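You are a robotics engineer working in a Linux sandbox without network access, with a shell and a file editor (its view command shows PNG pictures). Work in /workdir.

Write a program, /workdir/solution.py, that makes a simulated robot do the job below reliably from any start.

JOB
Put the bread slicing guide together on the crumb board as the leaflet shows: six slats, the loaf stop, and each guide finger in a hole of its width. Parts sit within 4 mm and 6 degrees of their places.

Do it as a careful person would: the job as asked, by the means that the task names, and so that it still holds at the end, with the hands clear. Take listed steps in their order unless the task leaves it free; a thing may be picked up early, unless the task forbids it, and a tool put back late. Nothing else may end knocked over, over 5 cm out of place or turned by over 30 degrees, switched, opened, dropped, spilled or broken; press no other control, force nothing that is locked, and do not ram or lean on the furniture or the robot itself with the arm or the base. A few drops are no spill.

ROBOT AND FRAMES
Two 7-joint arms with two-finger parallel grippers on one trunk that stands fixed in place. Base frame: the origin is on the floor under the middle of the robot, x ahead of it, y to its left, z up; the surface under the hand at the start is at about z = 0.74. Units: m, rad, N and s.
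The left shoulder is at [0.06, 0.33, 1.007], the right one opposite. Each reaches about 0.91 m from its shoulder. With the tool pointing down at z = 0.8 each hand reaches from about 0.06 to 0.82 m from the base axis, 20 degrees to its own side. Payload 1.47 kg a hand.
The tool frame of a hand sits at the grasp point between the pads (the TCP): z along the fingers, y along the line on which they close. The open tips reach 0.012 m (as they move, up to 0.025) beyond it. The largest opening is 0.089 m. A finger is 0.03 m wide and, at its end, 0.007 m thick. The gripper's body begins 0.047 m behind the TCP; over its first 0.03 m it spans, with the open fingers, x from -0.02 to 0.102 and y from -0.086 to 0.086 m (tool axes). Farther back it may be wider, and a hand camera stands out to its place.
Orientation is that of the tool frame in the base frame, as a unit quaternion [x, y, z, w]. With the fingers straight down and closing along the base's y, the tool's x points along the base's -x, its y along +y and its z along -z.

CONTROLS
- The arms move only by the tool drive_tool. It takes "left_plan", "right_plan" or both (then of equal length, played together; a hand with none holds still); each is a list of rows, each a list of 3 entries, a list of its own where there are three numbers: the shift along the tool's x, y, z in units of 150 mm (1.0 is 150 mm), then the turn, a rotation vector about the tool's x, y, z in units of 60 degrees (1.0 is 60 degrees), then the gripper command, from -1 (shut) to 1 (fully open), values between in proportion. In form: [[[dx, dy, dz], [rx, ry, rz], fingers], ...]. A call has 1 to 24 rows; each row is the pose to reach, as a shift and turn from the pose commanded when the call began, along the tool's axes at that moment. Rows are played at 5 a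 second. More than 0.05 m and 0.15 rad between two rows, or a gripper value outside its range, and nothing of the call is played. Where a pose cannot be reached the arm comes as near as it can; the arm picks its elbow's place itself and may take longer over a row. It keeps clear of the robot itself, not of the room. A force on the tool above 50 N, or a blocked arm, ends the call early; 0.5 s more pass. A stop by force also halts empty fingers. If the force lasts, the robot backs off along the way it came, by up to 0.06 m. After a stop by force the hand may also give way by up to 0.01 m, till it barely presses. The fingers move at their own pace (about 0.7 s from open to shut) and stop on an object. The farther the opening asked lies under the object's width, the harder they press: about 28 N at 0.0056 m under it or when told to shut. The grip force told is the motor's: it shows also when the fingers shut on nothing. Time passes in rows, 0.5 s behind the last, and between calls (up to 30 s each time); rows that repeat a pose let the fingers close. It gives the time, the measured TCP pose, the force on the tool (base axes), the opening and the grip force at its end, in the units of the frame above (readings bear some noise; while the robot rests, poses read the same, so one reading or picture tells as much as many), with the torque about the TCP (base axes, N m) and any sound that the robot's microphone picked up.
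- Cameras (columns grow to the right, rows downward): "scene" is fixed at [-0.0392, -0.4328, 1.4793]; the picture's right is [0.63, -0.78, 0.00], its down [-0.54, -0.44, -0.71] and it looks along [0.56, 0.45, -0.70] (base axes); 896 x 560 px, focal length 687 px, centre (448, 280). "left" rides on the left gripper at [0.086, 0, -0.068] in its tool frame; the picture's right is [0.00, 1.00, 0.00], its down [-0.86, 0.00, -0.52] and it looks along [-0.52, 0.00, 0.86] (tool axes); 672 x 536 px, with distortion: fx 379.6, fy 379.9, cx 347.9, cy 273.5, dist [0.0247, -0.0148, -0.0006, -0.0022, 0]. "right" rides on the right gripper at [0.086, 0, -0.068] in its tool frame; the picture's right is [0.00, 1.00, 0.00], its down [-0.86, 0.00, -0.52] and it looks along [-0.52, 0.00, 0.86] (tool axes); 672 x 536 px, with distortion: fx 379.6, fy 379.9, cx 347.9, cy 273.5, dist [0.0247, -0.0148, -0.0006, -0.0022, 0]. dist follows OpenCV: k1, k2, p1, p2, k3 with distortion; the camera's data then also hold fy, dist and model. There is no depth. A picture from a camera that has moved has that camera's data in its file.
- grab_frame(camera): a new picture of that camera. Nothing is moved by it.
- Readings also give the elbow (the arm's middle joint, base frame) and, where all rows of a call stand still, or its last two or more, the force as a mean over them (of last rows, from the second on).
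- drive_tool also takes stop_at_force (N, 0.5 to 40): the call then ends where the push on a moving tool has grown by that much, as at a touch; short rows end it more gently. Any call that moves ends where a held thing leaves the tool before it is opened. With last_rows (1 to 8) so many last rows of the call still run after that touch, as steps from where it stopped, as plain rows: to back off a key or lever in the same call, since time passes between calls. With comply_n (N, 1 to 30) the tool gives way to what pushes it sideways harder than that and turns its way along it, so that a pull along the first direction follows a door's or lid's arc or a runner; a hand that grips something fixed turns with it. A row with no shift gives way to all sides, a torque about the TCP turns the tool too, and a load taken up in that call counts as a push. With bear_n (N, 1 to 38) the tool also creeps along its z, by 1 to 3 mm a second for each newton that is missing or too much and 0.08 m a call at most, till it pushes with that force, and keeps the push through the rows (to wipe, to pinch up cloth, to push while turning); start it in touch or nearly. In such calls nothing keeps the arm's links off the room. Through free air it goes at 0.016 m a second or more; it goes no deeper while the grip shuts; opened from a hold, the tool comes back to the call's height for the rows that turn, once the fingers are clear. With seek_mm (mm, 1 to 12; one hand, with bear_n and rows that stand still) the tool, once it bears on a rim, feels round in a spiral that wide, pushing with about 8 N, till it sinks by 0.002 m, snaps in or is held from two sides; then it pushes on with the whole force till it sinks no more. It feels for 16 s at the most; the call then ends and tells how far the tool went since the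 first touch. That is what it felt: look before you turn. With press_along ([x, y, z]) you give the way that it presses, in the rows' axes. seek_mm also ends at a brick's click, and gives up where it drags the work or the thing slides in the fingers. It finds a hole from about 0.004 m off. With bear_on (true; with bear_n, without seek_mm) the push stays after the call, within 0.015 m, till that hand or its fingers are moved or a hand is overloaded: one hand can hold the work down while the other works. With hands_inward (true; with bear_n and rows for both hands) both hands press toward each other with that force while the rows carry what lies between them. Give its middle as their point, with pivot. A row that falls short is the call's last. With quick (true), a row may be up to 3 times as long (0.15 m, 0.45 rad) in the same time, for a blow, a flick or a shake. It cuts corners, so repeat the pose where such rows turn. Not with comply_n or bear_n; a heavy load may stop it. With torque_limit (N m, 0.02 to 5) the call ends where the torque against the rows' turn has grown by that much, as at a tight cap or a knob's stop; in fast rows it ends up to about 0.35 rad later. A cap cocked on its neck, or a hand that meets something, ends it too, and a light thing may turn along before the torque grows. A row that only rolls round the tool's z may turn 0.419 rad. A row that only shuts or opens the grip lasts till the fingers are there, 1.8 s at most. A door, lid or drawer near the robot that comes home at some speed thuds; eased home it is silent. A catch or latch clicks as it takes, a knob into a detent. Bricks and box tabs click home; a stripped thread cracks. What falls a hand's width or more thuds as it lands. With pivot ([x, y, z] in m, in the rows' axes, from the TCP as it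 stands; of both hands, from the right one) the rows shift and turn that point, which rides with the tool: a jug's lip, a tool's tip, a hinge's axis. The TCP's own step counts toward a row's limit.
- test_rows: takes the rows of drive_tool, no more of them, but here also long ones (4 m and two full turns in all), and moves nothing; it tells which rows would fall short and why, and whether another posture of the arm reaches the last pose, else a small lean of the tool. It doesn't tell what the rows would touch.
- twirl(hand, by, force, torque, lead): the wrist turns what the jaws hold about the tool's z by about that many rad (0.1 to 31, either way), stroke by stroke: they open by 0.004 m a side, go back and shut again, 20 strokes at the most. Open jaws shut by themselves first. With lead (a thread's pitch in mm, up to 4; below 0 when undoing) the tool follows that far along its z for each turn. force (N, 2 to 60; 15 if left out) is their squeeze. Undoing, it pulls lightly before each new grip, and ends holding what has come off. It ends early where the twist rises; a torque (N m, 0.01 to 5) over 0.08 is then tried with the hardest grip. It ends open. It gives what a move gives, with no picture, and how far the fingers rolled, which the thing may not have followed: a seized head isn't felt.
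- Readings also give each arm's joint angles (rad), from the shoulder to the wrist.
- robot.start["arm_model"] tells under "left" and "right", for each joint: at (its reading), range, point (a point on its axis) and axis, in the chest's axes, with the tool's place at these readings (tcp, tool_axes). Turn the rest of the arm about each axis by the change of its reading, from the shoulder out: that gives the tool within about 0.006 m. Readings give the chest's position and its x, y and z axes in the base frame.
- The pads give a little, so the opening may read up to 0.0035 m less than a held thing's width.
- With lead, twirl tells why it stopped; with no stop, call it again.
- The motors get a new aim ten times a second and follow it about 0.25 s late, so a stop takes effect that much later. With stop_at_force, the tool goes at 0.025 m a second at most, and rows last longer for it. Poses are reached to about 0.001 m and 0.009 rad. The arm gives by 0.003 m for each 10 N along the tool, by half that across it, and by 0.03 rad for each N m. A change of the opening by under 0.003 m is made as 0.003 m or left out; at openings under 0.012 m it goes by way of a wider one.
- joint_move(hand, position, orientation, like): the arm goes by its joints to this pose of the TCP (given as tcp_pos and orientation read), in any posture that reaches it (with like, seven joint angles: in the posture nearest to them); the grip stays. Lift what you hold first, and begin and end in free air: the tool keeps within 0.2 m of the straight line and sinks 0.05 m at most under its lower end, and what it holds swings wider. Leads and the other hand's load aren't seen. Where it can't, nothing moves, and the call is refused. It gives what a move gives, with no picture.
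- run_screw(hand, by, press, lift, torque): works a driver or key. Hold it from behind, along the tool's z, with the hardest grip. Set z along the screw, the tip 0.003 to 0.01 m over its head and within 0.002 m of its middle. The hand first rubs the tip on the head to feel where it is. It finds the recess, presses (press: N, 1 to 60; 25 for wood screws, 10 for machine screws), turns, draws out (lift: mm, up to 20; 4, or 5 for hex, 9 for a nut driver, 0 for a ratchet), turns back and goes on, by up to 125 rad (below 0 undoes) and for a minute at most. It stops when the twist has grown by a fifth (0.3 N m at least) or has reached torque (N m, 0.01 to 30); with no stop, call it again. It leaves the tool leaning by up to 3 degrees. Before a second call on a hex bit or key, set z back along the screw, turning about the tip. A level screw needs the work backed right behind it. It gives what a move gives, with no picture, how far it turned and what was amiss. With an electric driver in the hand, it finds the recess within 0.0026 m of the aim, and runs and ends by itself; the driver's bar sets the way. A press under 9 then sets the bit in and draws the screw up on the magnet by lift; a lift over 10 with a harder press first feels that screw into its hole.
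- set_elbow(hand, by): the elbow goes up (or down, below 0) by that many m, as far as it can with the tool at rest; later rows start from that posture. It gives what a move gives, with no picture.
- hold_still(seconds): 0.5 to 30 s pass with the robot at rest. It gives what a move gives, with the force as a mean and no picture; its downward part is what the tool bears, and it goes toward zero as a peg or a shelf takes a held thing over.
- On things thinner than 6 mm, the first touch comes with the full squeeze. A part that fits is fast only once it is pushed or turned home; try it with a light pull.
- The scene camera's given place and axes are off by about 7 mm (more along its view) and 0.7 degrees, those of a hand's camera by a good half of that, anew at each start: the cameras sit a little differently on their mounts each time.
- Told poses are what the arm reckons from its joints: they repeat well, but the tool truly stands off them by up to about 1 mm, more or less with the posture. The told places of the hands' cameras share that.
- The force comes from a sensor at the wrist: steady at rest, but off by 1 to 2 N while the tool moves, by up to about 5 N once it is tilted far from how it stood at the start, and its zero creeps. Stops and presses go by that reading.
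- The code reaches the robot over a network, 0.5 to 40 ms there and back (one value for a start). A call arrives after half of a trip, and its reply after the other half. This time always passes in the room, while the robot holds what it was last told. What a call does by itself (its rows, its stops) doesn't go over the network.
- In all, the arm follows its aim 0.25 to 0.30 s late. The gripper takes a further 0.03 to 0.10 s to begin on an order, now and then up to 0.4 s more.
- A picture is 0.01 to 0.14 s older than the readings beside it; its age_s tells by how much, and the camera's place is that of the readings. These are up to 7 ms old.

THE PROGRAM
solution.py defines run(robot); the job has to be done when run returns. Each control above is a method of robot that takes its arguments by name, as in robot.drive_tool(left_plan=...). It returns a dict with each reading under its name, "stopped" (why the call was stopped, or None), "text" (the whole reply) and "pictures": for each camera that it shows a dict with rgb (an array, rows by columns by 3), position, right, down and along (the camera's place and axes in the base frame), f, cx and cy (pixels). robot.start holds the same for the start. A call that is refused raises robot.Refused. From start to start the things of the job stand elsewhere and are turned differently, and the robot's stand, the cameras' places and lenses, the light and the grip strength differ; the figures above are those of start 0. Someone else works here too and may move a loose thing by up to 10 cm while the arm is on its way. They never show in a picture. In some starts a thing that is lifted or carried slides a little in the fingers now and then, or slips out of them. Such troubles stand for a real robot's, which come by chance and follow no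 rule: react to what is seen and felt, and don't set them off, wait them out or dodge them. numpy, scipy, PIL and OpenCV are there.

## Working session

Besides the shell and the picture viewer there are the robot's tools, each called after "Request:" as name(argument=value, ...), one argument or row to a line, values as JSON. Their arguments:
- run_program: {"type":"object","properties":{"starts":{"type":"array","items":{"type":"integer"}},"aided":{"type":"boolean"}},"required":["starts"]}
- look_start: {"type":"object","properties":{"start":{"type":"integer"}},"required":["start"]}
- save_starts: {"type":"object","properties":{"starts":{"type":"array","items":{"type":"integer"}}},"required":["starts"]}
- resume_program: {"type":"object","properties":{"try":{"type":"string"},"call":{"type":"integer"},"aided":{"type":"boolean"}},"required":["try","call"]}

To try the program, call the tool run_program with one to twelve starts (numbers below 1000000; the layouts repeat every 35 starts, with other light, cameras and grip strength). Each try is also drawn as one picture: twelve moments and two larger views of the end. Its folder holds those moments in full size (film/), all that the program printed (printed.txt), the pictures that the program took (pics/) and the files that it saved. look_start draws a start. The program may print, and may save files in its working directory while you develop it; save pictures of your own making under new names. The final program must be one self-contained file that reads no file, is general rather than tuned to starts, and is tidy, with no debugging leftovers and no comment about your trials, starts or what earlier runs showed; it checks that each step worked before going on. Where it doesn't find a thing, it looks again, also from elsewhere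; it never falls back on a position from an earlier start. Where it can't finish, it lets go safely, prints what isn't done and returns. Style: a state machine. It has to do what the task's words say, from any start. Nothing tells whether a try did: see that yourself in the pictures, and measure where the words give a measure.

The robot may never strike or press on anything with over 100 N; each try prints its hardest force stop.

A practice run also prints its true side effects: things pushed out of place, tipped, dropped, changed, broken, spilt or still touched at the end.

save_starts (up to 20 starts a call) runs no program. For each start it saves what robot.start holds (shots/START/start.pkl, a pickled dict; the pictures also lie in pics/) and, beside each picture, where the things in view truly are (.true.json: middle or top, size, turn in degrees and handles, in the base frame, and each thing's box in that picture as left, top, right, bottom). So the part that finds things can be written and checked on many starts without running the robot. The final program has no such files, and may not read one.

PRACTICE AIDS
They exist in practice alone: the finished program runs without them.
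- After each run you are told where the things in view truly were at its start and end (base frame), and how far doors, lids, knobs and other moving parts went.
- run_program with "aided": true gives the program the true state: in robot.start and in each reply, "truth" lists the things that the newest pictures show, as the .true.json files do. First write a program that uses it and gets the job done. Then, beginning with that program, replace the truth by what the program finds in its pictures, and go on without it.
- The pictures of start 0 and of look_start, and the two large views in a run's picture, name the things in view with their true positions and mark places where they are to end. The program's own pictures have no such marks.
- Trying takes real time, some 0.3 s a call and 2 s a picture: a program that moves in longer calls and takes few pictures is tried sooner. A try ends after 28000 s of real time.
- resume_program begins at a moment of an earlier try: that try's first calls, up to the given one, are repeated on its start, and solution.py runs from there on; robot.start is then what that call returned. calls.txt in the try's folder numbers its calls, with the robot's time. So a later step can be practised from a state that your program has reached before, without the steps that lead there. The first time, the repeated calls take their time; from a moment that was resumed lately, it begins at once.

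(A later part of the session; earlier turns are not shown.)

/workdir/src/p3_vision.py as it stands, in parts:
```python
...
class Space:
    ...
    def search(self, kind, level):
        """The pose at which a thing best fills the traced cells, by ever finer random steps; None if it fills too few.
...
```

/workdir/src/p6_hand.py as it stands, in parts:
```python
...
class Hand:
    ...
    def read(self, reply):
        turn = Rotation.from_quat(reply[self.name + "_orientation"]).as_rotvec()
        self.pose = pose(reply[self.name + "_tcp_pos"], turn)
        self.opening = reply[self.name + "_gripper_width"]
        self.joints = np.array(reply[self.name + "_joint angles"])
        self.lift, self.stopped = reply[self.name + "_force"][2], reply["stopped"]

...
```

Request:
run_program(
  starts=[41,44,46,40,49,51,36,54,62,64,65,68],
  aided=true,
)

```text
start 41: the program ran to its end; ended at 1305 s after 980 calls; force stops 0; side effects: none; picture: runs/021_start41/film.png
truly, at the start (base frame, m): crumb board middle [0.58, -0.074, 0.756], turned 20.0 degrees; board slat middle [0.465, 0.232, 0.746], turned -172.0 degrees; board slat middle [0.548, -0.31, 0.746], turned -64.0 degrees; board slat middle [0.562, 0.318, 0.746], turned -43.0 degrees; board slat middle [0.548, -0.464, 0.746], turned -80.0 degrees; board slat middle [0.889, 0.277, 0.746], turned 8.0 degrees; board slat middle [0.85, -0.383, 0.746], turned 11.0 degrees; loaf stop middle [0.772, -0.041, 0.78], turned -5.0 degrees; narrow guide finger middle [0.754, -0.323, 0.798], turned -94.0 degrees; narrow guide finger middle [0.703, -0.26, 0.798], turned -94.0 degrees; medium guide finger middle [0.758, -0.264, 0.798], turned -94.0 degrees; medium guide finger middle [0.75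, -0.383, 0.798], turned -94.0 degrees; wide guide finger middle [0.694, -0.379, 0.798], turned -94.0 degrees; wide guide finger middle [0.698, -0.319, 0.798], turned -94.0 degrees; narrow guide finger middle [0.676, 0.212, 0.798], turned -86.0 degrees; narrow guide finger middle [0.732, 0.216, 0.798], turned -86.0 degrees
truly, at the end (base frame, m): crumb board middle [0.58, -0.074, 0.756], turned 20.0 degrees; board slat middle [0.57, -0.077, 0.766], turned -160.0 degrees; board slat middle [0.534, -0.09, 0.766], turned -160.0 degrees; board slat middle [0.608, -0.064, 0.766], turned 20.0 degrees; board slat middle [0.497, -0.103, 0.766], turned 20.0 degrees; board slat middle [0.681, -0.037, 0.766], turned 20.0 degrees; board slat middle [0.644, -0.051, 0.766], turned -160.0 degrees; loaf stop middle [0.468, -0.115, 0.79], turned 20.0 degrees; narrow guide finger middle [0.512, -0.183, 0.802], turned -70.0 degrees; narrow guide finger middle [0.527, -0.178, 0.802], turned -70.0 degrees; medium guide finger middle [0.545, -0.171, 0.802], turned -160.0 degrees; medium guide finger middle [0.566, -0.164, 0.802], turned 20.0 degrees; wide guide finger middle [0.59, -0.155, 0.802], turned -160.0 degrees; wide guide finger middle [0.619, -0.145, 0.802], turned -160.0 degrees; narrow guide finger middle [0.472, -0.027, 0.802], turned -70.0 degrees; narrow guide finger middle [0.458, -0.033, 0.802], turned -70.0 degrees
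grip: the jaws did not close on the slat
The slicing guide is put together.

start 44: the program ran to its end; ended at 1240 s after 882 calls; force stops 0; side effects: none; picture: runs/021_start44/film.png
truly, at the start (base frame, m): crumb board middle [0.56, 0.066, 0.756], turned -88.0 degrees; board slat middle [0.433, 0.334, 0.746], turned -55.0 degrees; board slat middle [0.384, -0.092, 0.746], turned -46.0 degrees; board slat middle [0.393, 0.08, 0.746], turned -15.0 degrees; board slat middle [0.494, -0.248, 0.746], turned -25.0 degrees; board slat middle [0.591, 0.513, 0.746], turned -139.0 degrees; board slat middle [0.789, -0.272, 0.746], turned -20.0 degrees; loaf stop middle [0.685, 0.053, 0.78], turned 3.0 degrees; narrow guide finger middle [0.653, -0.272, 0.798], turned -94.0 degrees; narrow guide finger middle [0.602, -0.208, 0.798], turned -94.0 degrees; medium guide finger middle [0.658, -0.213, 0.798], turned -94.0 degrees; medium guide finger middle [0.648, -0.332, 0.798], turned -94.0 degrees; wide guide finger middle [0.592, -0.328, 0.798], turned -94.0 degrees; wide guide finger middle [0.597, -0.268, 0.798], turned -94.0 degrees; narrow guide finger middle [0.551, 0.264, 0.798], turned -89.0 degrees; narrow guide finger middle [0.607, 0.265, 0.798], turned -89.0 degrees
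truly, at the end (base frame, m): crumb board middle [0.56, 0.066, 0.756], turned -88.0 degrees; board slat middle [0.559, 0.076, 0.766], turned 93.0 degrees; board slat middle [0.558, 0.115, 0.766], turned -87.0 degrees; board slat middle [0.561, 0.036, 0.766], turned -88.0 degrees; board slat middle [0.563, -0.002, 0.766], turned -87.0 degrees; board slat middle [0.556, 0.153, 0.766], turned 93.0 degrees; board slat middle [0.565, -0.041, 0.766], turned 92.0 degrees; loaf stop middle [0.555, 0.185, 0.79], turned -88.0 degrees; narrow guide finger middle [0.475, 0.163, 0.802], turned 92.0 degrees; narrow guide finger middle [0.476, 0.147, 0.802], turned -88.0 degrees; medium guide finger middle [0.477, 0.128, 0.802], turned 92.0 degrees; medium guide finger middle [0.478, 0.106, 0.802], turned 92.0 degrees; wide guide finger middle [0.48, 0.051, 0.802], turned 92.0 degrees; wide guide finger middle [0.479, 0.08, 0.802], turned -88.0 degrees; narrow guide finger middle [0.636, 0.154, 0.802], turned -178.0 degrees; narrow guide finger middle [0.636, 0.17, 0.802], turned 92.0 degrees
The slicing guide is put together.

start 46: the program ran to its end; ended at 1485 s after 1095 calls; force stops 0; side effects: none; picture: runs/021_start46/film.png
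truly, at the start (base frame, m): crumb board middle [0.645, -0.054, 0.756], turned -91.0 degrees; board slat middle [0.486, 0.266, 0.746], turned -23.0 degrees; board slat middle [0.441, -0.25, 0.746], turned 179.0 degrees; board slat middle [0.477, 0.036, 0.746], turned 179.0 degrees; board slat middle [0.536, -0.303, 0.746], turned 170.0 degrees; board slat middle [0.789, 0.177, 0.746], turned -14.0 degrees; board slat middle [0.64, -0.372, 0.746], turned 178.0 degrees; loaf stop middle [0.787, -0.034, 0.78], turned 16.0 degrees; narrow guide finger middle [0.782, -0.359, 0.798], turned -103.0 degrees; narrow guide finger middle [0.741, -0.288, 0.798], turned -103.0 degrees; medium guide finger middle [0.796, -0.301, 0.798], turned -103.0 degrees; medium guide finger middle [0.768, -0.418, 0.798], turned -103.0 degrees; wide guide finger middle [0.714, -0.405, 0.798], turned -103.0 degrees; wide guide finger middle [0.727, -0.346, 0.798], turned -103.0 degrees; narrow guide finger middle [0.648, 0.157, 0.798], turned -64.0 degrees; narrow guide finger middle [0.698, 0.182, 0.798], turned -64.0 degrees
truly, at the end (base frame, m): crumb board middle [0.645, -0.054, 0.756], turned -91.0 degrees; board slat middle [0.646, 0.035, 0.766], turned -91.0 degrees; board slat middle [0.645, -0.083, 0.766], turned -90.0 degrees; board slat middle [0.645, -0.005, 0.766], turned -91.0 degrees; board slat middle [0.645, -0.043, 0.766], turned 89.0 degrees; board slat middle [0.644, -0.161, 0.766], turned -91.0 degrees; board slat middle [0.644, -0.122, 0.766], turned -90.0 degrees; loaf stop middle [0.646, 0.065, 0.79], turned 90.0 degrees; narrow guide finger middle [0.566, 0.048, 0.802], turned 179.0 degrees; narrow guide finger middle [0.566, 0.032, 0.802], turned 179.0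 degrees; medium guide finger middle [0.725, -0.011, 0.802], turned -91.0 degrees; medium guide finger middle [0.565, 0.013, 0.802], turned 89.0 degrees; wide guide finger middle [0.725, -0.066, 0.802], turned -91.0 degrees; wide guide finger middle [0.725, -0.037, 0.802], turned -91.0 degrees; narrow guide finger middle [0.726, 0.047, 0.802], turned 89.0 degrees; narrow guide finger middle [0.726, 0.031, 0.802], turned -91.0 degrees
carry: the crumb board is not where it was
The slicing guide is put together.

start 40: the program ran to its end; ended at 1250 s after 913 calls; force stops 0; side effects: none; picture: runs/021_start40/film.png
truly, at the start (base frame, m): crumb board middle [0.574, -0.02, 0.756], turned -91.0 degrees; board slat middle [0.845, 0.356, 0.746], turned -22.0 degrees; board slat middle [0.405, -0.281, 0.746], turned -177.0 degrees; board slat middle [0.484, 0.194, 0.746], turned -136.0 degrees; board slat middle [0.526, -0.285, 0.746], turned -4.0 degrees; board slat middle [0.583, 0.363, 0.746], turned -15.0 degrees; board slat middle [0.725, -0.343, 0.746], turned 169.0 degrees; loaf stop middle [0.695, -0.058, 0.78], turned -2.0 degrees; narrow guide finger middle [0.638, -0.273, 0.798], turned -93.0 degrees; narrow guide finger middle [0.585, -0.21, 0.798], turned -93.0 degrees; medium guide finger middle [0.641, -0.213, 0.798], turned -93.0 degrees; medium guide finger middle [0.634, -0.333, 0.798], turned -93.0 degrees; wide guide finger middle [0.578, -0.33, 0.798], turned -93.0 degrees; wide guide finger middle [0.582, -0.27, 0.798], turned -93.0 degrees; narrow guide finger middle [0.671, 0.167, 0.798], turned -84.0 degrees; narrow guide finger middle [0.726, 0.174, 0.798], turned -84.0 degrees
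truly, at the end (base frame, m): crumb board middle [0.574, -0.02, 0.756], turned -91.0 degrees; board slat middle [0.573, -0.127, 0.766], turned -91.0 degrees; board slat middle [0.575, 0.029, 0.766], turned -91.0 degrees; board slat middle [0.574, -0.011, 0.766], turned 89.0 degrees; board slat middle [0.573, -0.088, 0.766], turned -91.0 degrees; board slat middle [0.574, -0.049, 0.766], turned 89.0 degrees; board slat middle [0.576, 0.068, 0.766], turned -91.0 degrees; loaf stop middle [0.577, 0.099, 0.79], turned -91.0 degrees; narrow guide finger middle [0.496, 0.067, 0.802], turned 89.0 degrees; narrow guide finger middle [0.496, 0.082, 0.803], turned -91.0 degrees; medium guide finger middle [0.495, 0.025, 0.802], turned -91.0 degrees; medium guide finger middle [0.496, 0.047, 0.802], turned 89.0 degrees; wide guide finger middle [0.654, -0.034, 0.802], turned 88.0 degrees; wide guide finger middle [0.655, -0.004, 0.802], turned -91.0 degrees; narrow guide finger middle [0.656, 0.063, 0.802], turned -1.0 degrees; narrow guide finger middle [0.656, 0.08, 0.802], turned 179.0 degrees
The slicing guide is put together.

start 49: the program ran to its end; ended at 1309 s after 947 calls; force stops 0; side effects: none; picture: runs/021_start49/film.png
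truly, at the start (base frame, m): crumb board middle [0.601, 0.077, 0.756], turned -93.0 degrees; board slat middle [0.44, 0.182, 0.746], turned -19.0 degrees; board slat middle [0.419, 0.02, 0.746], turned 23.0 degrees; board slat middle [0.471, 0.34, 0.746], turned 141.0 degrees; board slat middle [0.769, 0.014, 0.746], turned -178.0 degrees; board slat middle [0.6, 0.357, 0.746], turned -3.0 degrees; board slat middle [0.512, -0.156, 0.746], turned -10.0 degrees; loaf stop middle [0.727, 0.146, 0.78], turned -1.0 degrees; narrow guide finger middle [0.738, -0.2, 0.798], turned -114.0 degrees; narrow guide finger middle [0.711, -0.123, 0.798], turned -114.0 degrees; medium guide finger middle [0.762, -0.145, 0.798], turned -114.0 degrees; medium guide finger middle [0.714, -0.255, 0.798], turned -114.0 degrees; wide guide finger middle [0.663, -0.233, 0.798], turned -114.0 degrees; wide guide finger middle [0.687, -0.178, 0.798], turned -114.0 degrees; narrow guide finger middle [0.708, 0.313, 0.798], turned -94.0 degrees; narrow guide finger middle [0.764, 0.309, 0.798], turned -94.0 degrees
truly, at the end (base frame, m): crumb board middle [0.601, 0.077, 0.756], turned -93.0 degrees; board slat middle [0.606, 0.165, 0.766], turned -93.0 degrees; board slat middle [0.602, 0.087, 0.766], turned 87.0 degrees; board slat middle [0.604, 0.126, 0.766], turned -93.0 degrees; board slat middle [0.596, -0.029, 0.766], turned 87.0 degrees; board slat middle [0.598, 0.009, 0.766], turned -93.0 degrees; board slat middle [0.6, 0.049, 0.766], turned -93.0 degrees; loaf stop middle [0.607, 0.196, 0.79], turned 87.0 degrees; narrow guide finger middle [0.526, 0.182, 0.802], turned -3.0 degrees; narrow guide finger middle [0.525, 0.166, 0.802], turned 177.0 degrees; medium guide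 finger middle [0.525, 0.147, 0.802], turned -93.0 degrees; medium guide finger middle [0.523, 0.125, 0.802], turned 87.0 degrees; wide guide finger middle [0.522, 0.099, 0.802], turned 87.0 degrees; wide guide finger middle [0.521, 0.069, 0.802], turned -93.0 degrees; narrow guide finger middle [0.685, 0.158, 0.802], turned 177.0 degrees; narrow guide finger middle [0.686, 0.174, 0.802], turned 177.0 degrees
The slicing guide is put together.

start 51: the program ran to its end; ended at 1214 s after 905 calls; force stops 0; side effects: none; picture: runs/021_start51/film.png
truly, at the start (base frame, m): crumb board middle [0.538, -0.01, 0.756], turned 162.0 degrees; board slat middle [0.437, 0.246, 0.746], turned -16.0 degrees; board slat middle [0.627, -0.232, 0.746], turned 85.0 degrees; board slat middle [0.776, 0.189, 0.746], turned -17.0 degrees; board slat middle [0.862, -0.338, 0.746], turned 139.0 degrees; board slat middle [0.512, 0.222, 0.746], turned 5.0 degrees; board slat middle [0.485, -0.306, 0.746], turned 154.0 degrees; loaf stop middle [0.736, -0.08, 0.78], turned 12.0 degrees; narrow guide finger middle [0.663, -0.389, 0.798], turned -111.0 degrees; narrow guide finger middle [0.632, -0.313, 0.798], turned -111.0 degrees; medium guide finger middle [0.685, -0.332, 0.798], turned -111.0 degrees; medium guide finger middle [0.642, -0.445, 0.798], turned -111.0 degrees; wide guide finger middle [0.59, -0.425, 0.798], turned -111.0 degrees; wide guide finger middle [0.611, -0.369, 0.798], turned -111.0 degrees; narrow guide finger middle [0.621, 0.219, 0.798], turned -97.0 degrees; narrow guide finger middle [0.677, 0.212, 0.798], turned -97.0 degrees
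truly, at the end (base frame, m): crumb board middle [0.538, -0.01, 0.756], turned 162.0 degrees; board slat middle [0.548, -0.013, 0.766], turned -18.0 degrees; board slat middle [0.622, -0.036, 0.766], turned -18.0 degrees; board slat middle [0.473, 0.01, 0.766], turned 163.0 degrees; board slat middle [0.436, 0.023, 0.766], turned 162.0 degrees; board slat middle [0.511, -0.001, 0.766], turned -18.0 degrees; board slat middle [0.585, -0.025, 0.766], turned 162.0 degrees; loaf stop middle [0.652, -0.046, 0.79], turned -18.0 degrees; narrow guide finger middle [0.595, -0.112, 0.802], turned -18.0 degrees; narrow guide finger middle [0.61, -0.117, 0.802], turned -18.0 degrees; medium guide finger middle [0.604, 0.053, 0.802], turned 162.0 degrees; medium guide finger middle [0.577, -0.106, 0.802], turned -17.0 degrees; wide guide finger middle [0.551, 0.07, 0.802], turned 162.0 degrees; wide guide finger middle [0.58, 0.061, 0.802], turned 163.0 degrees; narrow guide finger middle [0.658, 0.036, 0.803], turned -18.0 degrees; narrow guide finger middle [0.643, 0.041, 0.802], turned -108.0 degrees
The slicing guide is put together.

start 36: the program ran to its end; ended at 1510 s after 1112 calls; force stops 0; side effects: none; picture: runs/021_start36/film.png
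truly, at the start (base frame, m): crumb board middle [0.645, 0.173, 0.756], turned -86.0 degrees; board slat middle [0.477, 0.178, 0.746], turned 38.0 degrees; board slat middle [0.568, -0.105, 0.746], turned -4.0 degrees; board slat middle [0.458, 0.4, 0.746], turned 170.0 degrees; board slat middle [0.478, 0.026, 0.746], turned 146.0 degrees; board slat middle [0.543, 0.404, 0.746], turned 9.0 degrees; board slat middle [0.554, -0.219, 0.746], turned -91.0 degrees; loaf stop middle [0.803, 0.082, 0.78], turned 11.0 degrees; narrow guide finger middle [0.755, -0.131, 0.798], turned -95.0 degrees; narrow guide finger middle [0.704, -0.067, 0.798], turned -95.0 degrees; medium guide finger middle [0.76, -0.072, 0.798], turned -95.0 degrees; medium guide finger middle [0.75, -0.191, 0.798], turned -95.0 degrees; wide guide finger middle [0.694, -0.186, 0.798], turned -95.0 degrees; wide guide finger middle [0.699, -0.126, 0.798], turned -95.0 degrees; narrow guide finger middle [0.633, 0.421, 0.798], turned -78.0 degrees; narrow guide finger middle [0.687, 0.432, 0.798], turned -78.0 degrees
truly, at the end (base frame, m): crumb board middle [0.645, 0.173, 0.756], turned -86.0 degrees; board slat middle [0.644, 0.183, 0.766], turned 94.0 degrees; board slat middle [0.641, 0.222, 0.766], turned 94.0 degrees; board slat middle [0.65, 0.105, 0.766], turned -86.0 degrees; board slat middle [0.639, 0.26, 0.766], turned 94.0 degrees; board slat middle [0.647, 0.144, 0.766], turned 94.0 degrees; board slat middle [0.653, 0.066, 0.766], turned -86.0 degrees; loaf stop middle [0.637, 0.291, 0.79], turned 94.0 degrees; narrow guide finger middle [0.559, 0.252, 0.802], turned 4.0 degrees; narrow guide finger middle [0.557, 0.268, 0.802], turned 4.0 degrees; medium guide finger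 middle [0.56, 0.233, 0.802], turned -86.0 degrees; medium guide finger middle [0.562, 0.211, 0.802], turned -86.0 degrees; wide guide finger middle [0.566, 0.155, 0.802], turned 94.0 degrees; wide guide finger middle [0.564, 0.185, 0.802], turned -86.0 degrees; narrow guide finger middle [0.717, 0.279, 0.802], turned 94.0 degrees; narrow guide finger middle [0.719, 0.263, 0.802], turned 4.0 degrees
carry: the loaf stop cannot be brought into its seat
The slicing guide is put together.

start 54: the program ran to its end; ended at 1862 s after 1313 calls; force stops 0; side effects: none; picture: runs/021_start54/film.png
truly, at the start (base frame, m): crumb board middle [0.616, 0.003, 0.756], turned -92.0 degrees; board slat middle [0.485, 0.135, 0.746], turned -174.0 degrees; board slat middle [0.461, -0.162, 0.746], turned -169.0 degrees; board slat middle [0.501, 0.325, 0.746], turned -162.0 degrees; board slat middle [0.524, -0.286, 0.746], turned 2.0 degrees; board slat middle [0.592, 0.322, 0.746], turned -162.0 degrees; board slat middle [0.57, -0.311, 0.746], turned 1.0 degrees; loaf stop middle [0.795, -0.036, 0.78], turned 13.0 degrees; narrow guide finger middle [0.72, -0.324, 0.798], turned -86.0 degrees; narrow guide finger middle [0.66, -0.268, 0.798], turned -86.0 degrees; medium guide finger middle [0.716, -0.265, 0.798], turned -86.0 degrees; medium guide finger middle [0.724, -0.384, 0.798], turned -86.0 degrees; wide guide finger middle [0.668, -0.388, 0.798], turned -86.0 degrees; wide guide finger middle [0.664, -0.328, 0.798], turned -86.0 degrees; narrow guide finger middle [0.748, 0.197, 0.798], turned -78.0 degrees; narrow guide finger middle [0.802, 0.209, 0.798], turned -78.0 degrees
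truly, at the end (base frame, m): crumb board middle [0.616, 0.003, 0.756], turned -92.0 degrees; board slat middle [0.613, -0.103, 0.766], turned -92.0 degrees; board slat middle [0.618, 0.052, 0.766], turned 88.0 degrees; board slat middle [0.619, 0.091, 0.766], turned -92.0 degrees; board slat middle [0.616, 0.014, 0.766], turned -92.0 degrees; board slat middle [0.616, -0.026, 0.766], turned -91.0 degrees; board slat middle [0.614, -0.065, 0.766], turned 88.0 degrees; loaf stop middle [0.62, 0.122, 0.79], turned 88.0 degrees; narrow guide finger middle [0.539, 0.09, 0.802], turned 88.0 degrees; narrow guide finger middle [0.539, 0.107, 0.802], turned 88.0 degrees; medium guide finger middle [0.537, 0.05, 0.802], turned -91.0 degrees; medium guide finger middle [0.538, 0.071, 0.802], turned 88.0 degrees; wide guide finger middle [0.536, -0.007, 0.802], turned -92.0 degrees; wide guide finger middle [0.537, 0.024, 0.802], turned -92.0 degrees; narrow guide finger middle [0.698, 0.086, 0.802], turned 178.0 degrees; narrow guide finger middle [0.699, 0.102, 0.802], turned 178.0 degrees
carry: the loaf stop cannot be made out in the hand
carry: the left hand did not get there: stopped in row 9 (left hand): the held thing left the tool; the commanded pose is now the measured one
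carry: the right hand did not get there: stopped in row 13 (right hand): the held thing left the tool; the commanded pose is now the measured one
carry: the right hand did not get there: stopped in row 15 (right hand): the held thing left the tool; the commanded pose is now the measured one
The slicing guide is put together.

start 62: the program ran to its end; ended at 1603 s after 1208 calls; force stops 0; side effects: none; picture: runs/021_start62/film.png
truly, at the start (base frame, m): crumb board middle [0.595, 0.053, 0.756], turned -122.0 degrees; board slat middle [0.472, 0.42, 0.746], turned 171.0 degrees; board slat middle [0.499, -0.343, 0.746], turned -172.0 degrees; board slat middle [0.544, 0.353, 0.746], turned 2.0 degrees; board slat middle [0.555, -0.198, 0.746], turned 3.0 degrees; board slat middle [0.596, 0.318, 0.746], turned -1.0 degrees; board slat middle [0.636, -0.268, 0.746], turned 10.0 degrees; loaf stop middle [0.778, -0.024, 0.78], turned -2.0 degrees; narrow guide finger middle [0.786, -0.223, 0.798], turned -89.0 degrees; narrow guide finger middle [0.729, -0.164, 0.798], turned -89.0 degrees; medium guide finger middle [0.785, -0.163, 0.798], turned -89.0 degrees; medium guide finger middle [0.788, -0.283, 0.798], turned -89.0 degrees; wide guide finger middle [0.732, -0.284, 0.798], turned -89.0 degrees; wide guide finger middle [0.73, -0.224, 0.798], turned -89.0 degrees; narrow guide finger middle [0.655, 0.276, 0.798], turned -94.0 degrees; narrow guide finger middle [0.711, 0.272, 0.798], turned -94.0 degrees
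truly, at the end (base frame, m): crumb board middle [0.595, 0.053, 0.756], turned -122.0 degrees; board slat middle [0.642, 0.128, 0.766], turned 58.0 degrees; board slat middle [0.601, 0.062, 0.766], turned -122.0 degrees; board slat middle [0.539, -0.038, 0.766], turned 58.0 degrees; board slat middle [0.559, -0.005, 0.766], turned 58.0 degrees; board slat middle [0.621, 0.094, 0.766], turned 58.0 degrees; board slat middle [0.579, 0.029, 0.766], turned -122.0 degrees; loaf stop middle [0.658, 0.154, 0.79], turned 58.0 degrees; narrow guide finger middle [0.58, 0.181, 0.803], turned -32.0 degrees; narrow guide finger middle [0.572, 0.167, 0.802], turned -32.0 degrees; medium guide finger middle [0.562, 0.151, 0.802], turned 58.0 degrees; medium guide finger middle [0.551, 0.133, 0.802], turned -122.0 degrees; wide guide finger middle [0.657, 0.0, 0.802], turned -122.0 degrees; wide guide finger middle [0.52, 0.085, 0.802], turned -122.0 degrees; narrow guide finger middle [0.716, 0.096, 0.802], turned -122.0 degrees; narrow guide finger middle [0.708, 0.083, 0.802], turned -32.0 degrees
carry: the loaf stop cannot be brought into its seat
carry: the right hand did not get there: stopped in row 5 (right hand): the held thing left the tool; the commanded pose is now the measured one
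The slicing guide is put together.

start 64: the program ran to its end; ended at 1542 s after 1144 calls; force stops 0; side effects: none; picture: runs/021_start64/film.png
truly, at the start (base frame, m): crumb board middle [0.583, -0.012, 0.756], turned 6.0 degrees; board slat middle [0.634, 0.282, 0.746], turned -13.0 degrees; board slat middle [0.484, -0.247, 0.746], turned -7.0 degrees; board slat middle [0.559, 0.301, 0.746], turned 0.0 degrees; board slat middle [0.616, -0.214, 0.746], turned -177.0 degrees; board slat middle [0.471, 0.253, 0.746], turned -10.0 degrees; board slat middle [0.852, -0.304, 0.746], turned -72.0 degrees; loaf stop middle [0.801, -0.028, 0.78], turned 16.0 degrees; narrow guide finger middle [0.74, -0.263, 0.798], turned -89.0 degrees; narrow guide finger middle [0.683, -0.205, 0.798], turned -89.0 degrees; medium guide finger middle [0.739, -0.203, 0.798], turned -89.0 degrees; medium guide finger middle [0.742, -0.323, 0.798], turned -89.0 degrees; wide guide finger middle [0.686, -0.324, 0.798], turned -89.0 degrees; wide guide finger middle [0.684, -0.264, 0.798], turned -89.0 degrees; narrow guide finger middle [0.717, 0.163, 0.798], turned -104.0 degrees; narrow guide finger middle [0.771, 0.149, 0.798], turned -104.0 degrees
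truly, at the end (base frame, m): crumb board middle [0.583, -0.012, 0.756], turned 6.0 degrees; board slat middle [0.535, -0.017, 0.766], turned -174.0 degrees; board slat middle [0.65, -0.004, 0.766], turned -174.0 degrees; board slat middle [0.612, -0.009, 0.766], turned 7.0 degrees; board slat middle [0.496, -0.022, 0.766], turned 7.0 degrees; board slat middle [0.573, -0.013, 0.766], turned -173.0 degrees; board slat middle [0.69, 0.0, 0.766], turned 6.0 degrees; loaf stop middle [0.465, -0.026, 0.79], turned 6.0 degrees; narrow guide finger middle [0.507, -0.101, 0.802], turned -84.0 degrees; narrow guide finger middle [0.49, 0.058, 0.802], turned -84.0 degrees; medium guide finger middle [0.548, -0.097, 0.802], turned -174.0 degrees; medium guide finger middle [0.509, 0.06, 0.802], turned 6.0 degrees; wide guide finger middle [0.587, 0.068, 0.802], turned -173.0 degrees; wide guide finger middle [0.557, 0.066, 0.802], turned 6.0 degrees; narrow guide finger middle [0.474, 0.056, 0.802], turned -84.0 degrees; narrow guide finger middle [0.491, -0.103, 0.803], turned -84.0 degrees
carry: the left hand did not get there: stopped in row 7 (left hand): the held thing left the tool; the commanded pose is now the measured one
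The slicing guide is put together.

start 65: the program ran to its end; ended at 1290 s after 950 calls; force stops 0; side effects: none; picture: runs/021_start65/film.png
truly, at the start (base frame, m): crumb board middle [0.542, 0.108, 0.756], turned -20.0 degrees; board slat middle [0.417, 0.341, 0.746], turned 13.0 degrees; board slat middle [0.446, -0.177, 0.746], turned -171.0 degrees; board slat middle [0.527, 0.334, 0.746], turned 172.0 degrees; board slat middle [0.509, -0.182, 0.746], turned 2.0 degrees; board slat middle [0.476, 0.5, 0.746], turned -99.0 degrees; board slat middle [0.61, -0.205, 0.746], turned -7.0 degrees; loaf stop middle [0.741, 0.16, 0.78], turned -12.0 degrees; narrow guide finger middle [0.744, -0.135, 0.798], turned -76.0 degrees; narrow guide finger middle [0.675, -0.09, 0.798], turned -76.0 degrees; medium guide finger middle [0.729, -0.076, 0.798], turned -76.0 degrees; medium guide finger middle [0.758, -0.193, 0.798], turned -76.0 degrees; wide guide finger middle [0.704, -0.206, 0.798], turned -76.0 degrees; wide guide finger middle [0.69, -0.148, 0.798], turned -76.0 degrees; narrow guide finger middle [0.655, 0.357, 0.798], turned -60.0 degrees; narrow guide finger middle [0.703, 0.385, 0.798], turned -60.0 degrees
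truly, at the end (base frame, m): crumb board middle [0.542, 0.108, 0.756], turned -20.0 degrees; board slat middle [0.643, 0.071, 0.766], turned 160.0 degrees; board slat middle [0.606, 0.084, 0.766], turned 160.0 degrees; board slat middle [0.497, 0.125, 0.766], turned 160.0 degrees; board slat middle [0.569, 0.098, 0.766], turned 160.0 degrees; board slat middle [0.533, 0.111, 0.766], turned -21.0 degrees; board slat middle [0.46, 0.139, 0.766], turned 160.0 degrees; loaf stop middle [0.431, 0.15, 0.79], turned -20.0 degrees; narrow guide finger middle [0.42, 0.068, 0.802], turned -110.0 degrees; narrow guide finger middle [0.434, 0.062, 0.802], turned -20.0 degrees; medium guide finger middle [0.473, 0.049, 0.802], turned 160.0 degrees; medium guide finger middle [0.452, 0.056, 0.802], turned 160.0 degrees; wide guide finger middle [0.498, 0.039, 0.802], turned -20.0 degrees; wide guide finger middle [0.525, 0.029, 0.802], turned -20.0 degrees; narrow guide finger middle [0.475, 0.218, 0.802], turned 160.0 degrees; narrow guide finger middle [0.49, 0.213, 0.802], turned 70.0 degrees
The slicing guide is put together.

start 68: the program ran to its end; ended at 1305 s after 1007 calls; force stops 0; side effects: none; picture: runs/021_start68/film.png
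truly, at the start (base frame, m): crumb board middle [0.583, 0.054, 0.756], turned 37.0 degrees; board slat middle [0.495, 0.342, 0.746], turned 7.0 degrees; board slat middle [0.489, -0.216, 0.746], turned 4.0 degrees; board slat middle [0.562, 0.336, 0.746], turned -178.0 degrees; board slat middle [0.545, -0.215, 0.746], turned 4.0 degrees; board slat middle [0.637, 0.31, 0.746], turned 1.0 degrees; board slat middle [0.788, -0.277, 0.746], turned -96.0 degrees; loaf stop middle [0.787, 0.162, 0.78], turned 11.0 degrees; narrow guide finger middle [0.657, -0.224, 0.798], turned -92.0 degrees; narrow guide finger middle [0.602, -0.162, 0.798], turned -92.0 degrees; medium guide finger middle [0.658, -0.164, 0.798], turned -92.0 degrees; medium guide finger middle [0.655, -0.284, 0.798], turned -92.0 degrees; wide guide finger middle [0.599, -0.282, 0.798], turned -92.0 degrees; wide guide finger middle [0.601, -0.222, 0.798], turned -92.0 degrees; narrow guide finger middle [0.725, 0.295, 0.798], turned -83.0 degrees; narrow guide finger middle [0.78, 0.302, 0.798], turned -83.0 degrees
truly, at the end (base frame, m): crumb board middle [0.583, 0.054, 0.756], turned 37.0 degrees; board slat middle [0.637, 0.095, 0.766], turned 37.0 degrees; board slat middle [0.544, 0.025, 0.766], turned -143.0 degrees; board slat middle [0.605, 0.072, 0.766], turned -143.0 degrees; board slat middle [0.512, 0.002, 0.766], turned 37.0 degrees; board slat middle [0.669, 0.118, 0.766], turned 37.0 degrees; board slat middle [0.575, 0.049, 0.766], turned -143.0 degrees; loaf stop middle [0.487, -0.016, 0.79], turned 37.0 degrees; narrow guide finger middle [0.466, 0.068, 0.802], turned -53.0 degrees; narrow guide finger middle [0.562, -0.06, 0.802], turned 37.0 degrees; medium guide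 finger middle [0.482, 0.08, 0.802], turned 37.0 degrees; medium guide finger middle [0.499, 0.093, 0.802], turned -143.0 degrees; wide guide finger middle [0.544, 0.126, 0.802], turned -143.0 degrees; wide guide finger middle [0.616, -0.02, 0.802], turned 37.0 degrees; narrow guide finger middle [0.454, 0.059, 0.802], turned -143.0 degrees; narrow guide finger middle [0.549, -0.07, 0.802], turned -53.0 degrees
The slicing guide is put together.
```

```bash
cd /workdir; for s in 36 62; do echo "== $s"; n=$(grep -n "choose.*loaf stop" runs/021_start$s/dev.txt | head -1 | cut -d: -f1); sed -n "$n,+75p" runs/021_start$s/dev.txt | grep -v "crumb board\|shows" | cut -c1-210; done; grep -l UNEXPECTED runs/021*/dev.txt; grep -h weight runs/021*/dev.txt | awk '{print $4}' | sort -n | sed -n '1,3p;$p' | tr '\n' ' '
```

```text
== 36
[372 504s] choose (0.9) left loaf stop [0.803, 0.082, 0.78] up[-0.0, -0.0, -1.0] -> step 3 [-119.0, 0.0, 2] lean 20 cost 1.08 open 32 grasp [-0.   -8.52 42.55] skew 10
[376 518s]   measure loaf stop [-0.07 -0.19 -0.13  0.01 -0.06 -0.03] support 0.95 (43 of 45)
[376 518s]   measure loaf stop [-0.07 -0.19 -0.12  0.01 -0.06 -0.03] support 0.95 (43 of 45)
[379 522s]   measure loaf stop [ 0.15  0.11  0.01 -0.   -0.08 -0.08] support 0.98 (44 of 45)
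[379 522s]   measure loaf stop [ 0.15  0.11  0.01 -0.   -0.08 -0.08] support 0.98 (44 of 45)
[379 522s] approach (0.2) 
[386 530s]   weight 0.90 width 12.0 loaf stop
[386 530s] grip (0.0) width 12.0 joints off [-0.05  0.    0.11  0.01  0.19 -0.01  0.05]
[389 535s]   T held [-6.98 -0.71 43.56] believed [-6.54  0.   42.89] tilt 0
[389 535s]   measure loaf stop [ 0.04 -0.3  -0.17 -0.02 -0.    0.09] support 1.00 (21 of 21)
[389 535s]   measure loaf stop [ 0.08 -0.13 -0.55  0.24 -0.05  0.11] support 1.00 (21 of 21)
[389 535s]   measure loaf stop [ 0.08 -0.12 -0.55  0.24 -0.04  0.11] support 1.00 (21 of 21)
[389 535s] carry (0.2) 
[392 540s]   T held [-6.84 -0.82 42.85] believed [-6.89  0.04 42.95] tilt 0
[395 543s] align (0.1) 
[396 544s]   feel: off goal [-0.3 -0.9 25.6] force [-2.2 -0.1 -1.1] width 12.0
[397 545s] insert (0.0) 
[400 548s]   T held [-6.09  0.12 43.19] believed [-6.89  0.04 42.95] tilt 1
[400 548s]   measure loaf stop [-0.04 -0.2  -0.05  0.09  0.   -0.03] support 1.00 (21 of 21)
[400 548s]   measure loaf stop [-0.05  0.29 -0.46  1.01  0.02 -0.04] support 1.00 (21 of 21)
[400 548s]   measure loaf stop [-0.05  0.29 -0.45  1.01  0.02 -0.04] support 1.00 (21 of 21)
[400 548s] carry (0.1) 
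[403 553s]   T held [-6.18  0.02 43.5 ] believed [-7.09  0.   42.93] tilt 1
[406 556s] align (0.1) 
[407 557s]   feel: off goal [-0.3  0.1 26.7] force [-0.8 -0.1 -0.2] width 12.0
[408 558s] insert (0.0) 
[411 560s]   T held [-6.32 -0.43 42.5 ] believed [-7.09  0.   42.93] tilt 1
[411 560s]   measure loaf stop [-0.02  0.01  0.06  0.16  0.   -0.  ] support 1.00 (22 of 22)
[411 560s]   measure loaf stop [-0.04  0.42 -0.11  0.99  0.02 -0.02] support 1.00 (22 of 22)
[411 560s]   measure loaf stop [-0.05  0.4  -0.1   0.97  0.02 -0.02] support 1.00 (22 of 22)
[411 560s] carry (0.1) 
[414 566s]   T held [-6.16 -0.49 43.49] believed [-7.05 -0.02 42.88] tilt 1
[415 567s] align (0.1) 
[416 568s]   feel: off goal [-0.5 -0.2 26.1] force [-0.4 -0.3 -1. ] width 12.0
[417 569s] insert (0.0) 
[420 572s]   T held [-6.5  -0.14 42.3 ] believed [-7.05 -0.02 42.88] tilt 2
[420 572s]   measure loaf stop [-0.01 -0.05  0.05  0.17 -0.   -0.  ] support 1.00 (22 of 22)
[420 572s]   measure loaf stop [ 0.02  0.46  0.1   1.29 -0.05 -0.05] support 1.00 (22 of 22)
[420 572s]   measure loaf stop [ 0.02  0.46  0.1   1.28 -0.05 -0.05] support 1.00 (22 of 22)
[420 572s] carry (0.1) 
[423 577s]   T held [-6.12 -0.45 42.42] believed [-7.09 -0.03 42.81] tilt 1
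[426 580s] align (0.1) 
[427 581s]   feel: off goal [-0.9  0.9 28. ] force [-0.7 -0.1 -0.9] width 12.0
[428 582s] insert (0.0) 
[431 584s]   T held [-6.42 -0.74 42.72] believed [-7.09 -0.03 42.81] tilt 1
[431 584s]   measure loaf stop [ 0.02  0.04  0.03  0.14 -0.   -0.  ] support 1.00 (21 of 21)
[431 584s]   measure loaf stop [ 0.08  0.65  0.23  1.52 -0.06 -0.05] support 1.00 (21 of 21)
[431 584s]   measure loaf stop [ 0.08  0.65  0.23  1.51 -0.06 -0.05] support 1.00 (21 of 21)
[431 584s] carry (0.1) 
[434 590s]   T held [-6.   -0.66 42.3 ] believed [-7.04 -0.01 42.8 ] tilt 1
[437 593s] align (0.1) 
[438 594s]   feel: off goal [ 0.6 -0.1 26. ] force [ 0.2  0.2 -1.1] width 12.0
[439 595s] insert (0.0) 
[442 598s]   T held [-4.52  0.01 42.85] believed [-7.04 -0.01 42.8 ] tilt 6
== 62
[332 451s] choose (0.9) left loaf stop [0.778, -0.024, 0.78] up[0.0, 0.0, 1.0] -> step 3 [-119.0, 0.0, 2] lean 60 cost 1.50 open 42 grasp [ -0.   -21.58  39.45] skew 10
[336 466s]   measure loaf stop [-0.2  -0.67 -0.04 -0.   -0.07 -0.09] support 0.88 (27 of 31)
[336 466s]   measure loaf stop [-0.2  -0.94 -0.04 -0.   -0.07 -0.09] support 0.96 (29 of 31)
[339 470s]   measure loaf stop [ 0.17  0.92 -0.1   0.   -0.14 -0.  ] support 1.00 (31 of 31)
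[339 470s]   measure loaf stop [ 0.16  0.92 -0.1   0.   -0.14  0.  ] support 1.00 (31 of 31)
[339 470s] approach (0.2) 
[351 483s]   weight 0.50 width 12.0 loaf stop
[351 483s] grip (0.0) width 12.0 joints off [-0.16  0.02  0.39  0.03  0.82 -0.13  0.07]
[354 487s]   T held [-30.    -0.    40.15] believed [-23.37   0.    38.41] tilt 1
[354 487s]   measure loaf stop [ 0.03 -0.16 -0.58 -0.23 -0.   -0.01] support 0.52 (11 of 23)
[354 487s]   measure loaf stop [-0.1  -0.45 -5.41 -2.44  0.01  0.14] support 1.00 (23 of 23)
[354 487s]   measure loaf stop [-0.1  -0.44 -5.41 -2.44  0.01  0.14] support 1.00 (23 of 23)
[354 487s] carry (0.1) 
[357 492s]   T held [-29.76  -0.15  40.6 ] believed [-28.29  -0.1   40.73] tilt 2
[360 495s] align (0.1) 
[361 496s]   feel: off goal [-0.5  0.6 26. ] force [-0.2  0.  -0.9] width 12.0
[362 497s] insert (0.0) 
[365 500s]   T held [-35.86   0.27  42.99] believed [-28.29  -0.1   40.73] tilt 0
[365 500s]   measure loaf stop [-0.09 -0.13 -0.4  -0.16  0.    0.02] support 0.32 (7 of 23)
[365 500s]   measure loaf stop [-0.03 -1.22 -5.54 -2.78  0.02 -0.05] support 1.00 (23 of 23)
[365 500s]   measure loaf stop [-0.03 -1.31 -5.51 -2.77  0.02 -0.05] support 1.00 (23 of 23)
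[365 500s] carry (0.1) 
[368 505s]   T held [-36.24   0.14  42.96] believed [-33.76  -0.13  42.21] tilt 3
[371 508s] align (0.1) 
[372 509s]   feel: off goal [ 0.  -0.3 27.5] force [ 0.7 -0.2 -0.8] width 12.0
[373 510s] insert (0.0) 
[376 512s]   T held [-35.36  -0.15  42.66] believed [-33.76  -0.13  42.21] tilt 3
[376 512s]   measure loaf stop [ 0.03  0.52  0.25  0.21  0.   -0.05] support 1.00 (23 of 23)
[376 512s]   measure loaf stop [-0.11  1.06 -0.4   0.5   0.13 -0.11] support 1.00 (23 of 23)
[376 512s]   measure loaf stop [-0.11  1.05 -0.4   0.5   0.13 -0.11] support 1.00 (23 of 23)
[376 512s] carry (0.1) 
[379 518s]   T held [-35.67   0.16  43.63] believed [-33.31  -0.1   42.57] tilt 3
[382 521s] align (0.1) 
[383 522s]   feel: off goal [ 0.2  0.3 24.6] force [-0.7  0.1 -1.8] width 12.0
[384 523s] insert (0.0) 
[387 526s]   T held [-35.01   0.53  42.61] believed [-33.31  -0.1   42.57] tilt 3
[387 526s]   measure loaf stop [-0.    0.06 -0.05  0.01  0.   -0.02] support 1.00 (23 of 23)
[387 526s]   measure loaf stop [-0.09  0.47 -0.65  0.39  0.09 -0.05] support 1.00 (23 of 23)
[387 526s]   measure loaf stop [-0.09  0.47 -0.65  0.38  0.09 -0.05] support 1.00 (23 of 23)
[387 526s] carry (0.1) 
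[390 532s]   T held [-35.49   0.09  43.52] believed [-33.34  -0.11  42.65] tilt 3
[393 535s] align (0.1) 
[394 536s]   feel: off goal [ 0.1  0.1 17.7] force [ 0.4 -0.3  0.4] width 12.0
[395 538s] insert (0.0) 
[398 540s]   T held [-32.2   -0.58  45.6 ] believed [-33.34  -0.11  42.65] tilt 11
[398 540s]   measure loaf stop [-0.12  0.17  0.49  0.2   0.01 -0.01] support 0.55 (12 of 23)
[398 540s]   measure loaf stop [ 0.03  2.78  3.07  3.64 -0.11  0.16] support 0.96 (22 of 23)
[398 540s]   measure loaf stop [ 0.02  2.77  3.08  3.63 -0.1   0.16] support 0.96 (22 of 23)
[398 540s] carry (0.1) 
[401 545s]   T held [-32.01   0.23  45.26] believed [-29.38  -0.08  43.87] tilt 7
[404 548s] align (0.1) 
[405 550s]   feel: off goal [ 0.6 -0.9 20. ] force [ 0.7 -0.7  0.1] width 12.0
[406 551s] insert (0.0) 
[409 553s]   T held [-30.51  -0.11  46.59] believed [-29.38  -0.08  43.87] tilt 10
-1.00 -0.50 -0.40 1.40 
```

```bash
cd /workdir && python - <<'E'
import glob,re
# loaf stop insertions: jams per start
for d in sorted(glob.glob('runs/01[456]_*')+glob.glob('runs/021_*')):
    try: L=open(d+'/dev.txt').read().split('\n')
    except: continue
    cur=None; out=[]
    for l in L:
        m=re.search(r'choose \(.*?\) (left|right) (.*?) \[.*-> step (\w+).*lean (\d+).*grasp \[(.*?)\] skew (\d+)',l)
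        if m: cur=[m[2],m[3],m[4],m[5].split(),m[6],[]]; out.append(cur)
        m=re.search(r'feel: off goal \[(.*?)\]',l)
        if m and cur: cur[5].append(round(float(m[1].split()[2])))
    for c in out:
        if c[1]!='None' and (c[0]=='loaf stop' and len(c[5])>1 or len(c[5])>2): print(d[5:],c)
E
for s in 54; do echo "== $s"; n=$(grep -n "choose.*loaf stop" runs/021_start$s/dev.txt | head -1 | cut -d: -f1); sed -n "$n,+45p" runs/021_start$s/dev.txt | grep -v "crumb board\|shows" | cut -c1-170; done;  grep -B8 "RAISED" runs/021_start46/dev.txt | cut -c1-170
```

```text
014_start19 ['slat', '2', '10', ['-0.', '-4.33', '24.64'], '0', [16, 14, 14, 14, 11]]
014_start19 ['slat', '2', '10', ['-0.', '-4.33', '24.64'], '0', [17, 18, 9]]
014_start20 ['slat', '2', '10', ['-0.', '-29.64', '24.64'], '0', [19, 17, 8]]
014_start20 ['loaf stop', '3', '20', ['-0.', '-8.52', '42.55'], '0', [26, 8]]
014_start22 ['loaf stop', '3', '0', ['0.', '0.', '38.92'], '0', [28, 9]]
014_start23 ['slat', '2', '10', ['-0.', '-4.33', '24.64'], '0', [18, 14, 9]]
014_start29 ['loaf stop', '3', '50', ['0.', '10.65', '41.51'], '0', [28, 28, 8]]
015_start13 ['slat', '2', '10', ['-0.', '-4.33', '24.64'], '0', [15, 16, 7]]
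015_start13 ['loaf stop', '3', '10', ['-0.', '-4.33', '41.14'], '0', [27, 8]]
015_start27 ['slat', '2', '10', ['-0.', '-4.33', '24.64'], '0', [12, 12, 9]]
015_start27 ['wide guide finger', '4', '0', ['0.', '-0.', '51.42'], '0', [33, 28, 28, 28, 7]]
015_start27 ['narrow guide finger', '4', '10', ['-11.67', '0.', '60.64'], '0', [34, 32, 35, 33, 12]]
015_start9 ['slat', '2', '10', ['-0.', '-4.33', '24.64'], '0', [16, 17, 7]]
016_start1 ['loaf stop', '3', '20', ['-0.', '-8.52', '42.55'], '10', [27, 27]]
016_start19 ['loaf stop', '3', '0', ['0.', '0.', '38.92'], '0', [27, 26, 7]]
016_start2 ['slat', '2', '10', ['-0.', '-4.33', '24.64'], '0', [16, 17, 8]]
021_start36 ['slat', '2', '10', ['-0.', '-4.33', '24.64'], '0', [15, 14, 8]]
021_start36 ['slat', '2', '10', ['-0.', '-4.33', '24.64'], '0', [15, 17, 13, 8]]
021_start36 ['loaf stop', '3', '20', ['-0.', '-8.52', '42.55'], '10', [26, 27, 26, 28, 26, 22, 52]]
021_start36 ['loaf stop', '3', '0', ['0.', '0.', '38.92'], '0', [28, 8]]
021_start46 ['slat', '2', '0', ['0.', '0.', '22.42'], '0', [16, 17, 8]]
021_start46 ['slat', '2', '10', ['-0.', '-4.33', '24.64'], '0', [17, 14, 14, 18, 16, 7]]
021_start46 ['slat', '2', '10', ['-0.', '-4.33', '24.64'], '0', [16, 17, 8]]
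021_start46 ['loaf stop', '3', '50', ['-0.', '-10.65', '41.51'], '0', [27, 7]]
021_start46 ['medium guide finger', '5', '0', ['-8.', '-0.', '51.42'], '0', [28, 29, 6]]
021_start49 ['loaf stop', '3', '0', ['0.', '0.', '38.92'], '0', [27, 28, 8]]
021_start54 ['slat', '2', '10', ['-0.', '-4.33', '24.64'], '0', [17, 18, 8]]
021_start54 ['slat', '2', '10', ['-0.', '-4.33', '24.64'], '0', [15, 20, 8]]
021_start54 ['loaf stop', '3', '50', ['-0.', '-27.53', '41.51'], '0', [31, 63]]
021_start62 ['loaf stop', '3', '60', ['-0.', '-21.58', '39.45'], '10', [26, 28, 25, 18, 20, 21, 73]]
021_start64 ['wide guide finger', '5', '0', ['6.', '-0.', '51.42'], '0', [35, 36, 34, 8]]
021_start65 ['loaf stop', '3', '0', ['-0.', '-0.', '38.92'], '0', [28, 25, 8]]
021_start68 ['loaf stop', '3', '20', ['0.', '16.96', '49.55'], '0', [27, 27, 8]]
== 54
[353 483s] choose (0.2) left loaf stop [0.796, -0.036, 0.78] up[-0.0, -0.0, -1.0] -> step 3 [-119.0, 0.0, 2] lean 50 cost 1.10 open 32 grasp [ -0.   -27.53  41.51] skew 0
[357 497s]   measure loaf stop [ 0.46  0.15  0.21 -0.01 -0.    0.03] support 1.00 (29 of 29)
[357 497s]   measure loaf stop [ 0.46  0.15  0.22 -0.01 -0.    0.03] support 1.00 (29 of 29)
[360 500s]   measure loaf stop [-0.07  0.3   0.01 -0.    0.   -0.05] support 1.00 (23 of 23)
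[360 500s]   measure loaf stop [-0.07  0.29  0.01 -0.    0.   -0.05] support 1.00 (23 of 23)
[360 500s] approach (0.2) 
[369 510s]   weight -1.00 width 11.9 loaf stop
[369 510s] grip (0.0) width 11.9 joints off [-0.13  0.01  0.31  0.03  0.69 -0.09  0.08]
[373 517s]   T held [-20.21   0.13  53.19] believed [-14.1   -0.    47.77] tilt 0
[373 517s]   measure loaf stop [ 0.32 -0.14 -0.48 -0.19 -0.01 -0.05] support 0.33 (7 of 23)
[373 517s]   measure loaf stop [ 0.21  9.14 -6.12  0.03 -0.2   0.02] support 0.92 (21 of 23)
[373 517s]   measure loaf stop [ 0.21  9.14 -6.11  0.04 -0.2   0.01] support 0.92 (21 of 23)
[373 517s] carry (0.2) 
[376 522s]   T held [-20.02  -0.41  53.07] believed [-12.92   0.21  58.7 ] tilt 1
[379 525s] align (0.1) 
[380 526s]   feel: off goal [ 0.4  0.5 31.1] force [-1.1 -0.6 -0.8] width 11.9
[381 527s] insert (0.0) 
[384 530s]   T held [-25.92  -0.16  53.85] believed [-12.92   0.21  58.7 ] tilt 6
[384 530s]   measure loaf stop [ 0.38  1.19  0.85  0.54 -0.02 -0.13] support 0.57 (13 of 23)
[384 530s]   measure loaf stop [-0.09  6.46 -5.1   0.5   0.16 -0.14] support 0.53 (15 of 30)
[384 530s]   measure loaf stop [-0.05  6.69 -5.41  0.43  0.07 -0.07] support 0.54 (16 of 30)
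[386 531s]   T held [-25.12   0.28  53.89] believed [-12.92   0.21  58.7 ] tilt 6
[386 531s]   measure loaf stop [ 0.37  0.84  0.57  0.37 -0.02 -0.11] support 0.39 (8 of 23)
[386 531s]   measure loaf stop [ 0.17  4.48 -3.07  0.12 -0.12 -0.16] support 0.56 (12 of 23)
[386 531s]   measure loaf stop [ 0.19  4.27 -2.79  0.17 -0.12 -0.19] support 0.56 (12 of 23)
[388 532s]   T held [-25.61  -0.18  53.67] believed [-12.92   0.21  58.7 ] tilt 6
[388 532s]   measure loaf stop [ 0.34 -0.02 -0.07 -0.03 -0.02 -0.08] support 0.30 (6 of 23)
[388 532s]   measure loaf stop [ 0.51  3.89 -0.98  0.93 -0.36 -0.15] support 0.43 (12 of 29)
[388 532s]   measure loaf stop [ 0.53  3.61 -0.67  1.   -0.37 -0.16] support 0.43 (12 of 29)
[391 540s]   T held [-26.04  -0.6   53.63] believed [-12.92   0.21  58.7 ] tilt 6
[391 540s]   measure loaf stop [-0.18 -0.18 -0.6  -0.21  0.01  0.04] support 0.21 (4 of 22)
[391 540s]   measure loaf stop [-0.29 -4.48 -6.37 -4.93  0.19 -0.04] support 0.59 (13 of 23)
[391 540s]   measure loaf stop [-0.28 -4.46 -6.37 -4.89  0.19 -0.04] support 0.59 (13 of 23)
[391 540s] carry RAISED Setback('the loaf stop cannot be made out in the hand')
[392 541s] recover (0.0) 
[395 560s]   feel: off goal [-1.3  -0.2  63.07] force [-1.7 -0.4  1.6] width 11.9
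[396 561s] put_down (0.1) 
[401 571s] withdraw (0.0) 
[429 597s] survey (0.4) 
[451 634s] look_closely (0.4) 
[993 1348s]   weight 0.30 width 11.9 narrow guide finger
[993 1348s] grip (0.0) width 11.9 joints off [ 0.  0.  0.  0.  0. -0. -0.]
[996 1353s]   T held [ 9.42  0.5  58.61] believed [10.   -0.   58.42] tilt 0
[996 1353s]   measure narrow guide finger [-1.01  0.4  -0.04  0.1   0.24  0.03] support 1.00 (28 of 29)
[996 1353s]   measure narrow guide finger [-1.81  0.38 -1.08  0.11 -0.19  0.42] support 1.00 (28 of 29)
[996 1353s]   measure narrow guide finger [-1.85  0.38 -1.14  0.11 -0.21  0.42] support 1.00 (28 of 29)
[996 1353s]   measure crumb board [-1.99  0.7   0.09  0.02  0.    1.62] support 0.40 (29 of 72)
[996 1353s]   measure crumb board [ 0.44 -2.67  0.07  0.02  0.   -0.12] support 0.50 (45 of 91)
[996 1353s] carry RAISED Setback('the crumb board is not where it was')
```

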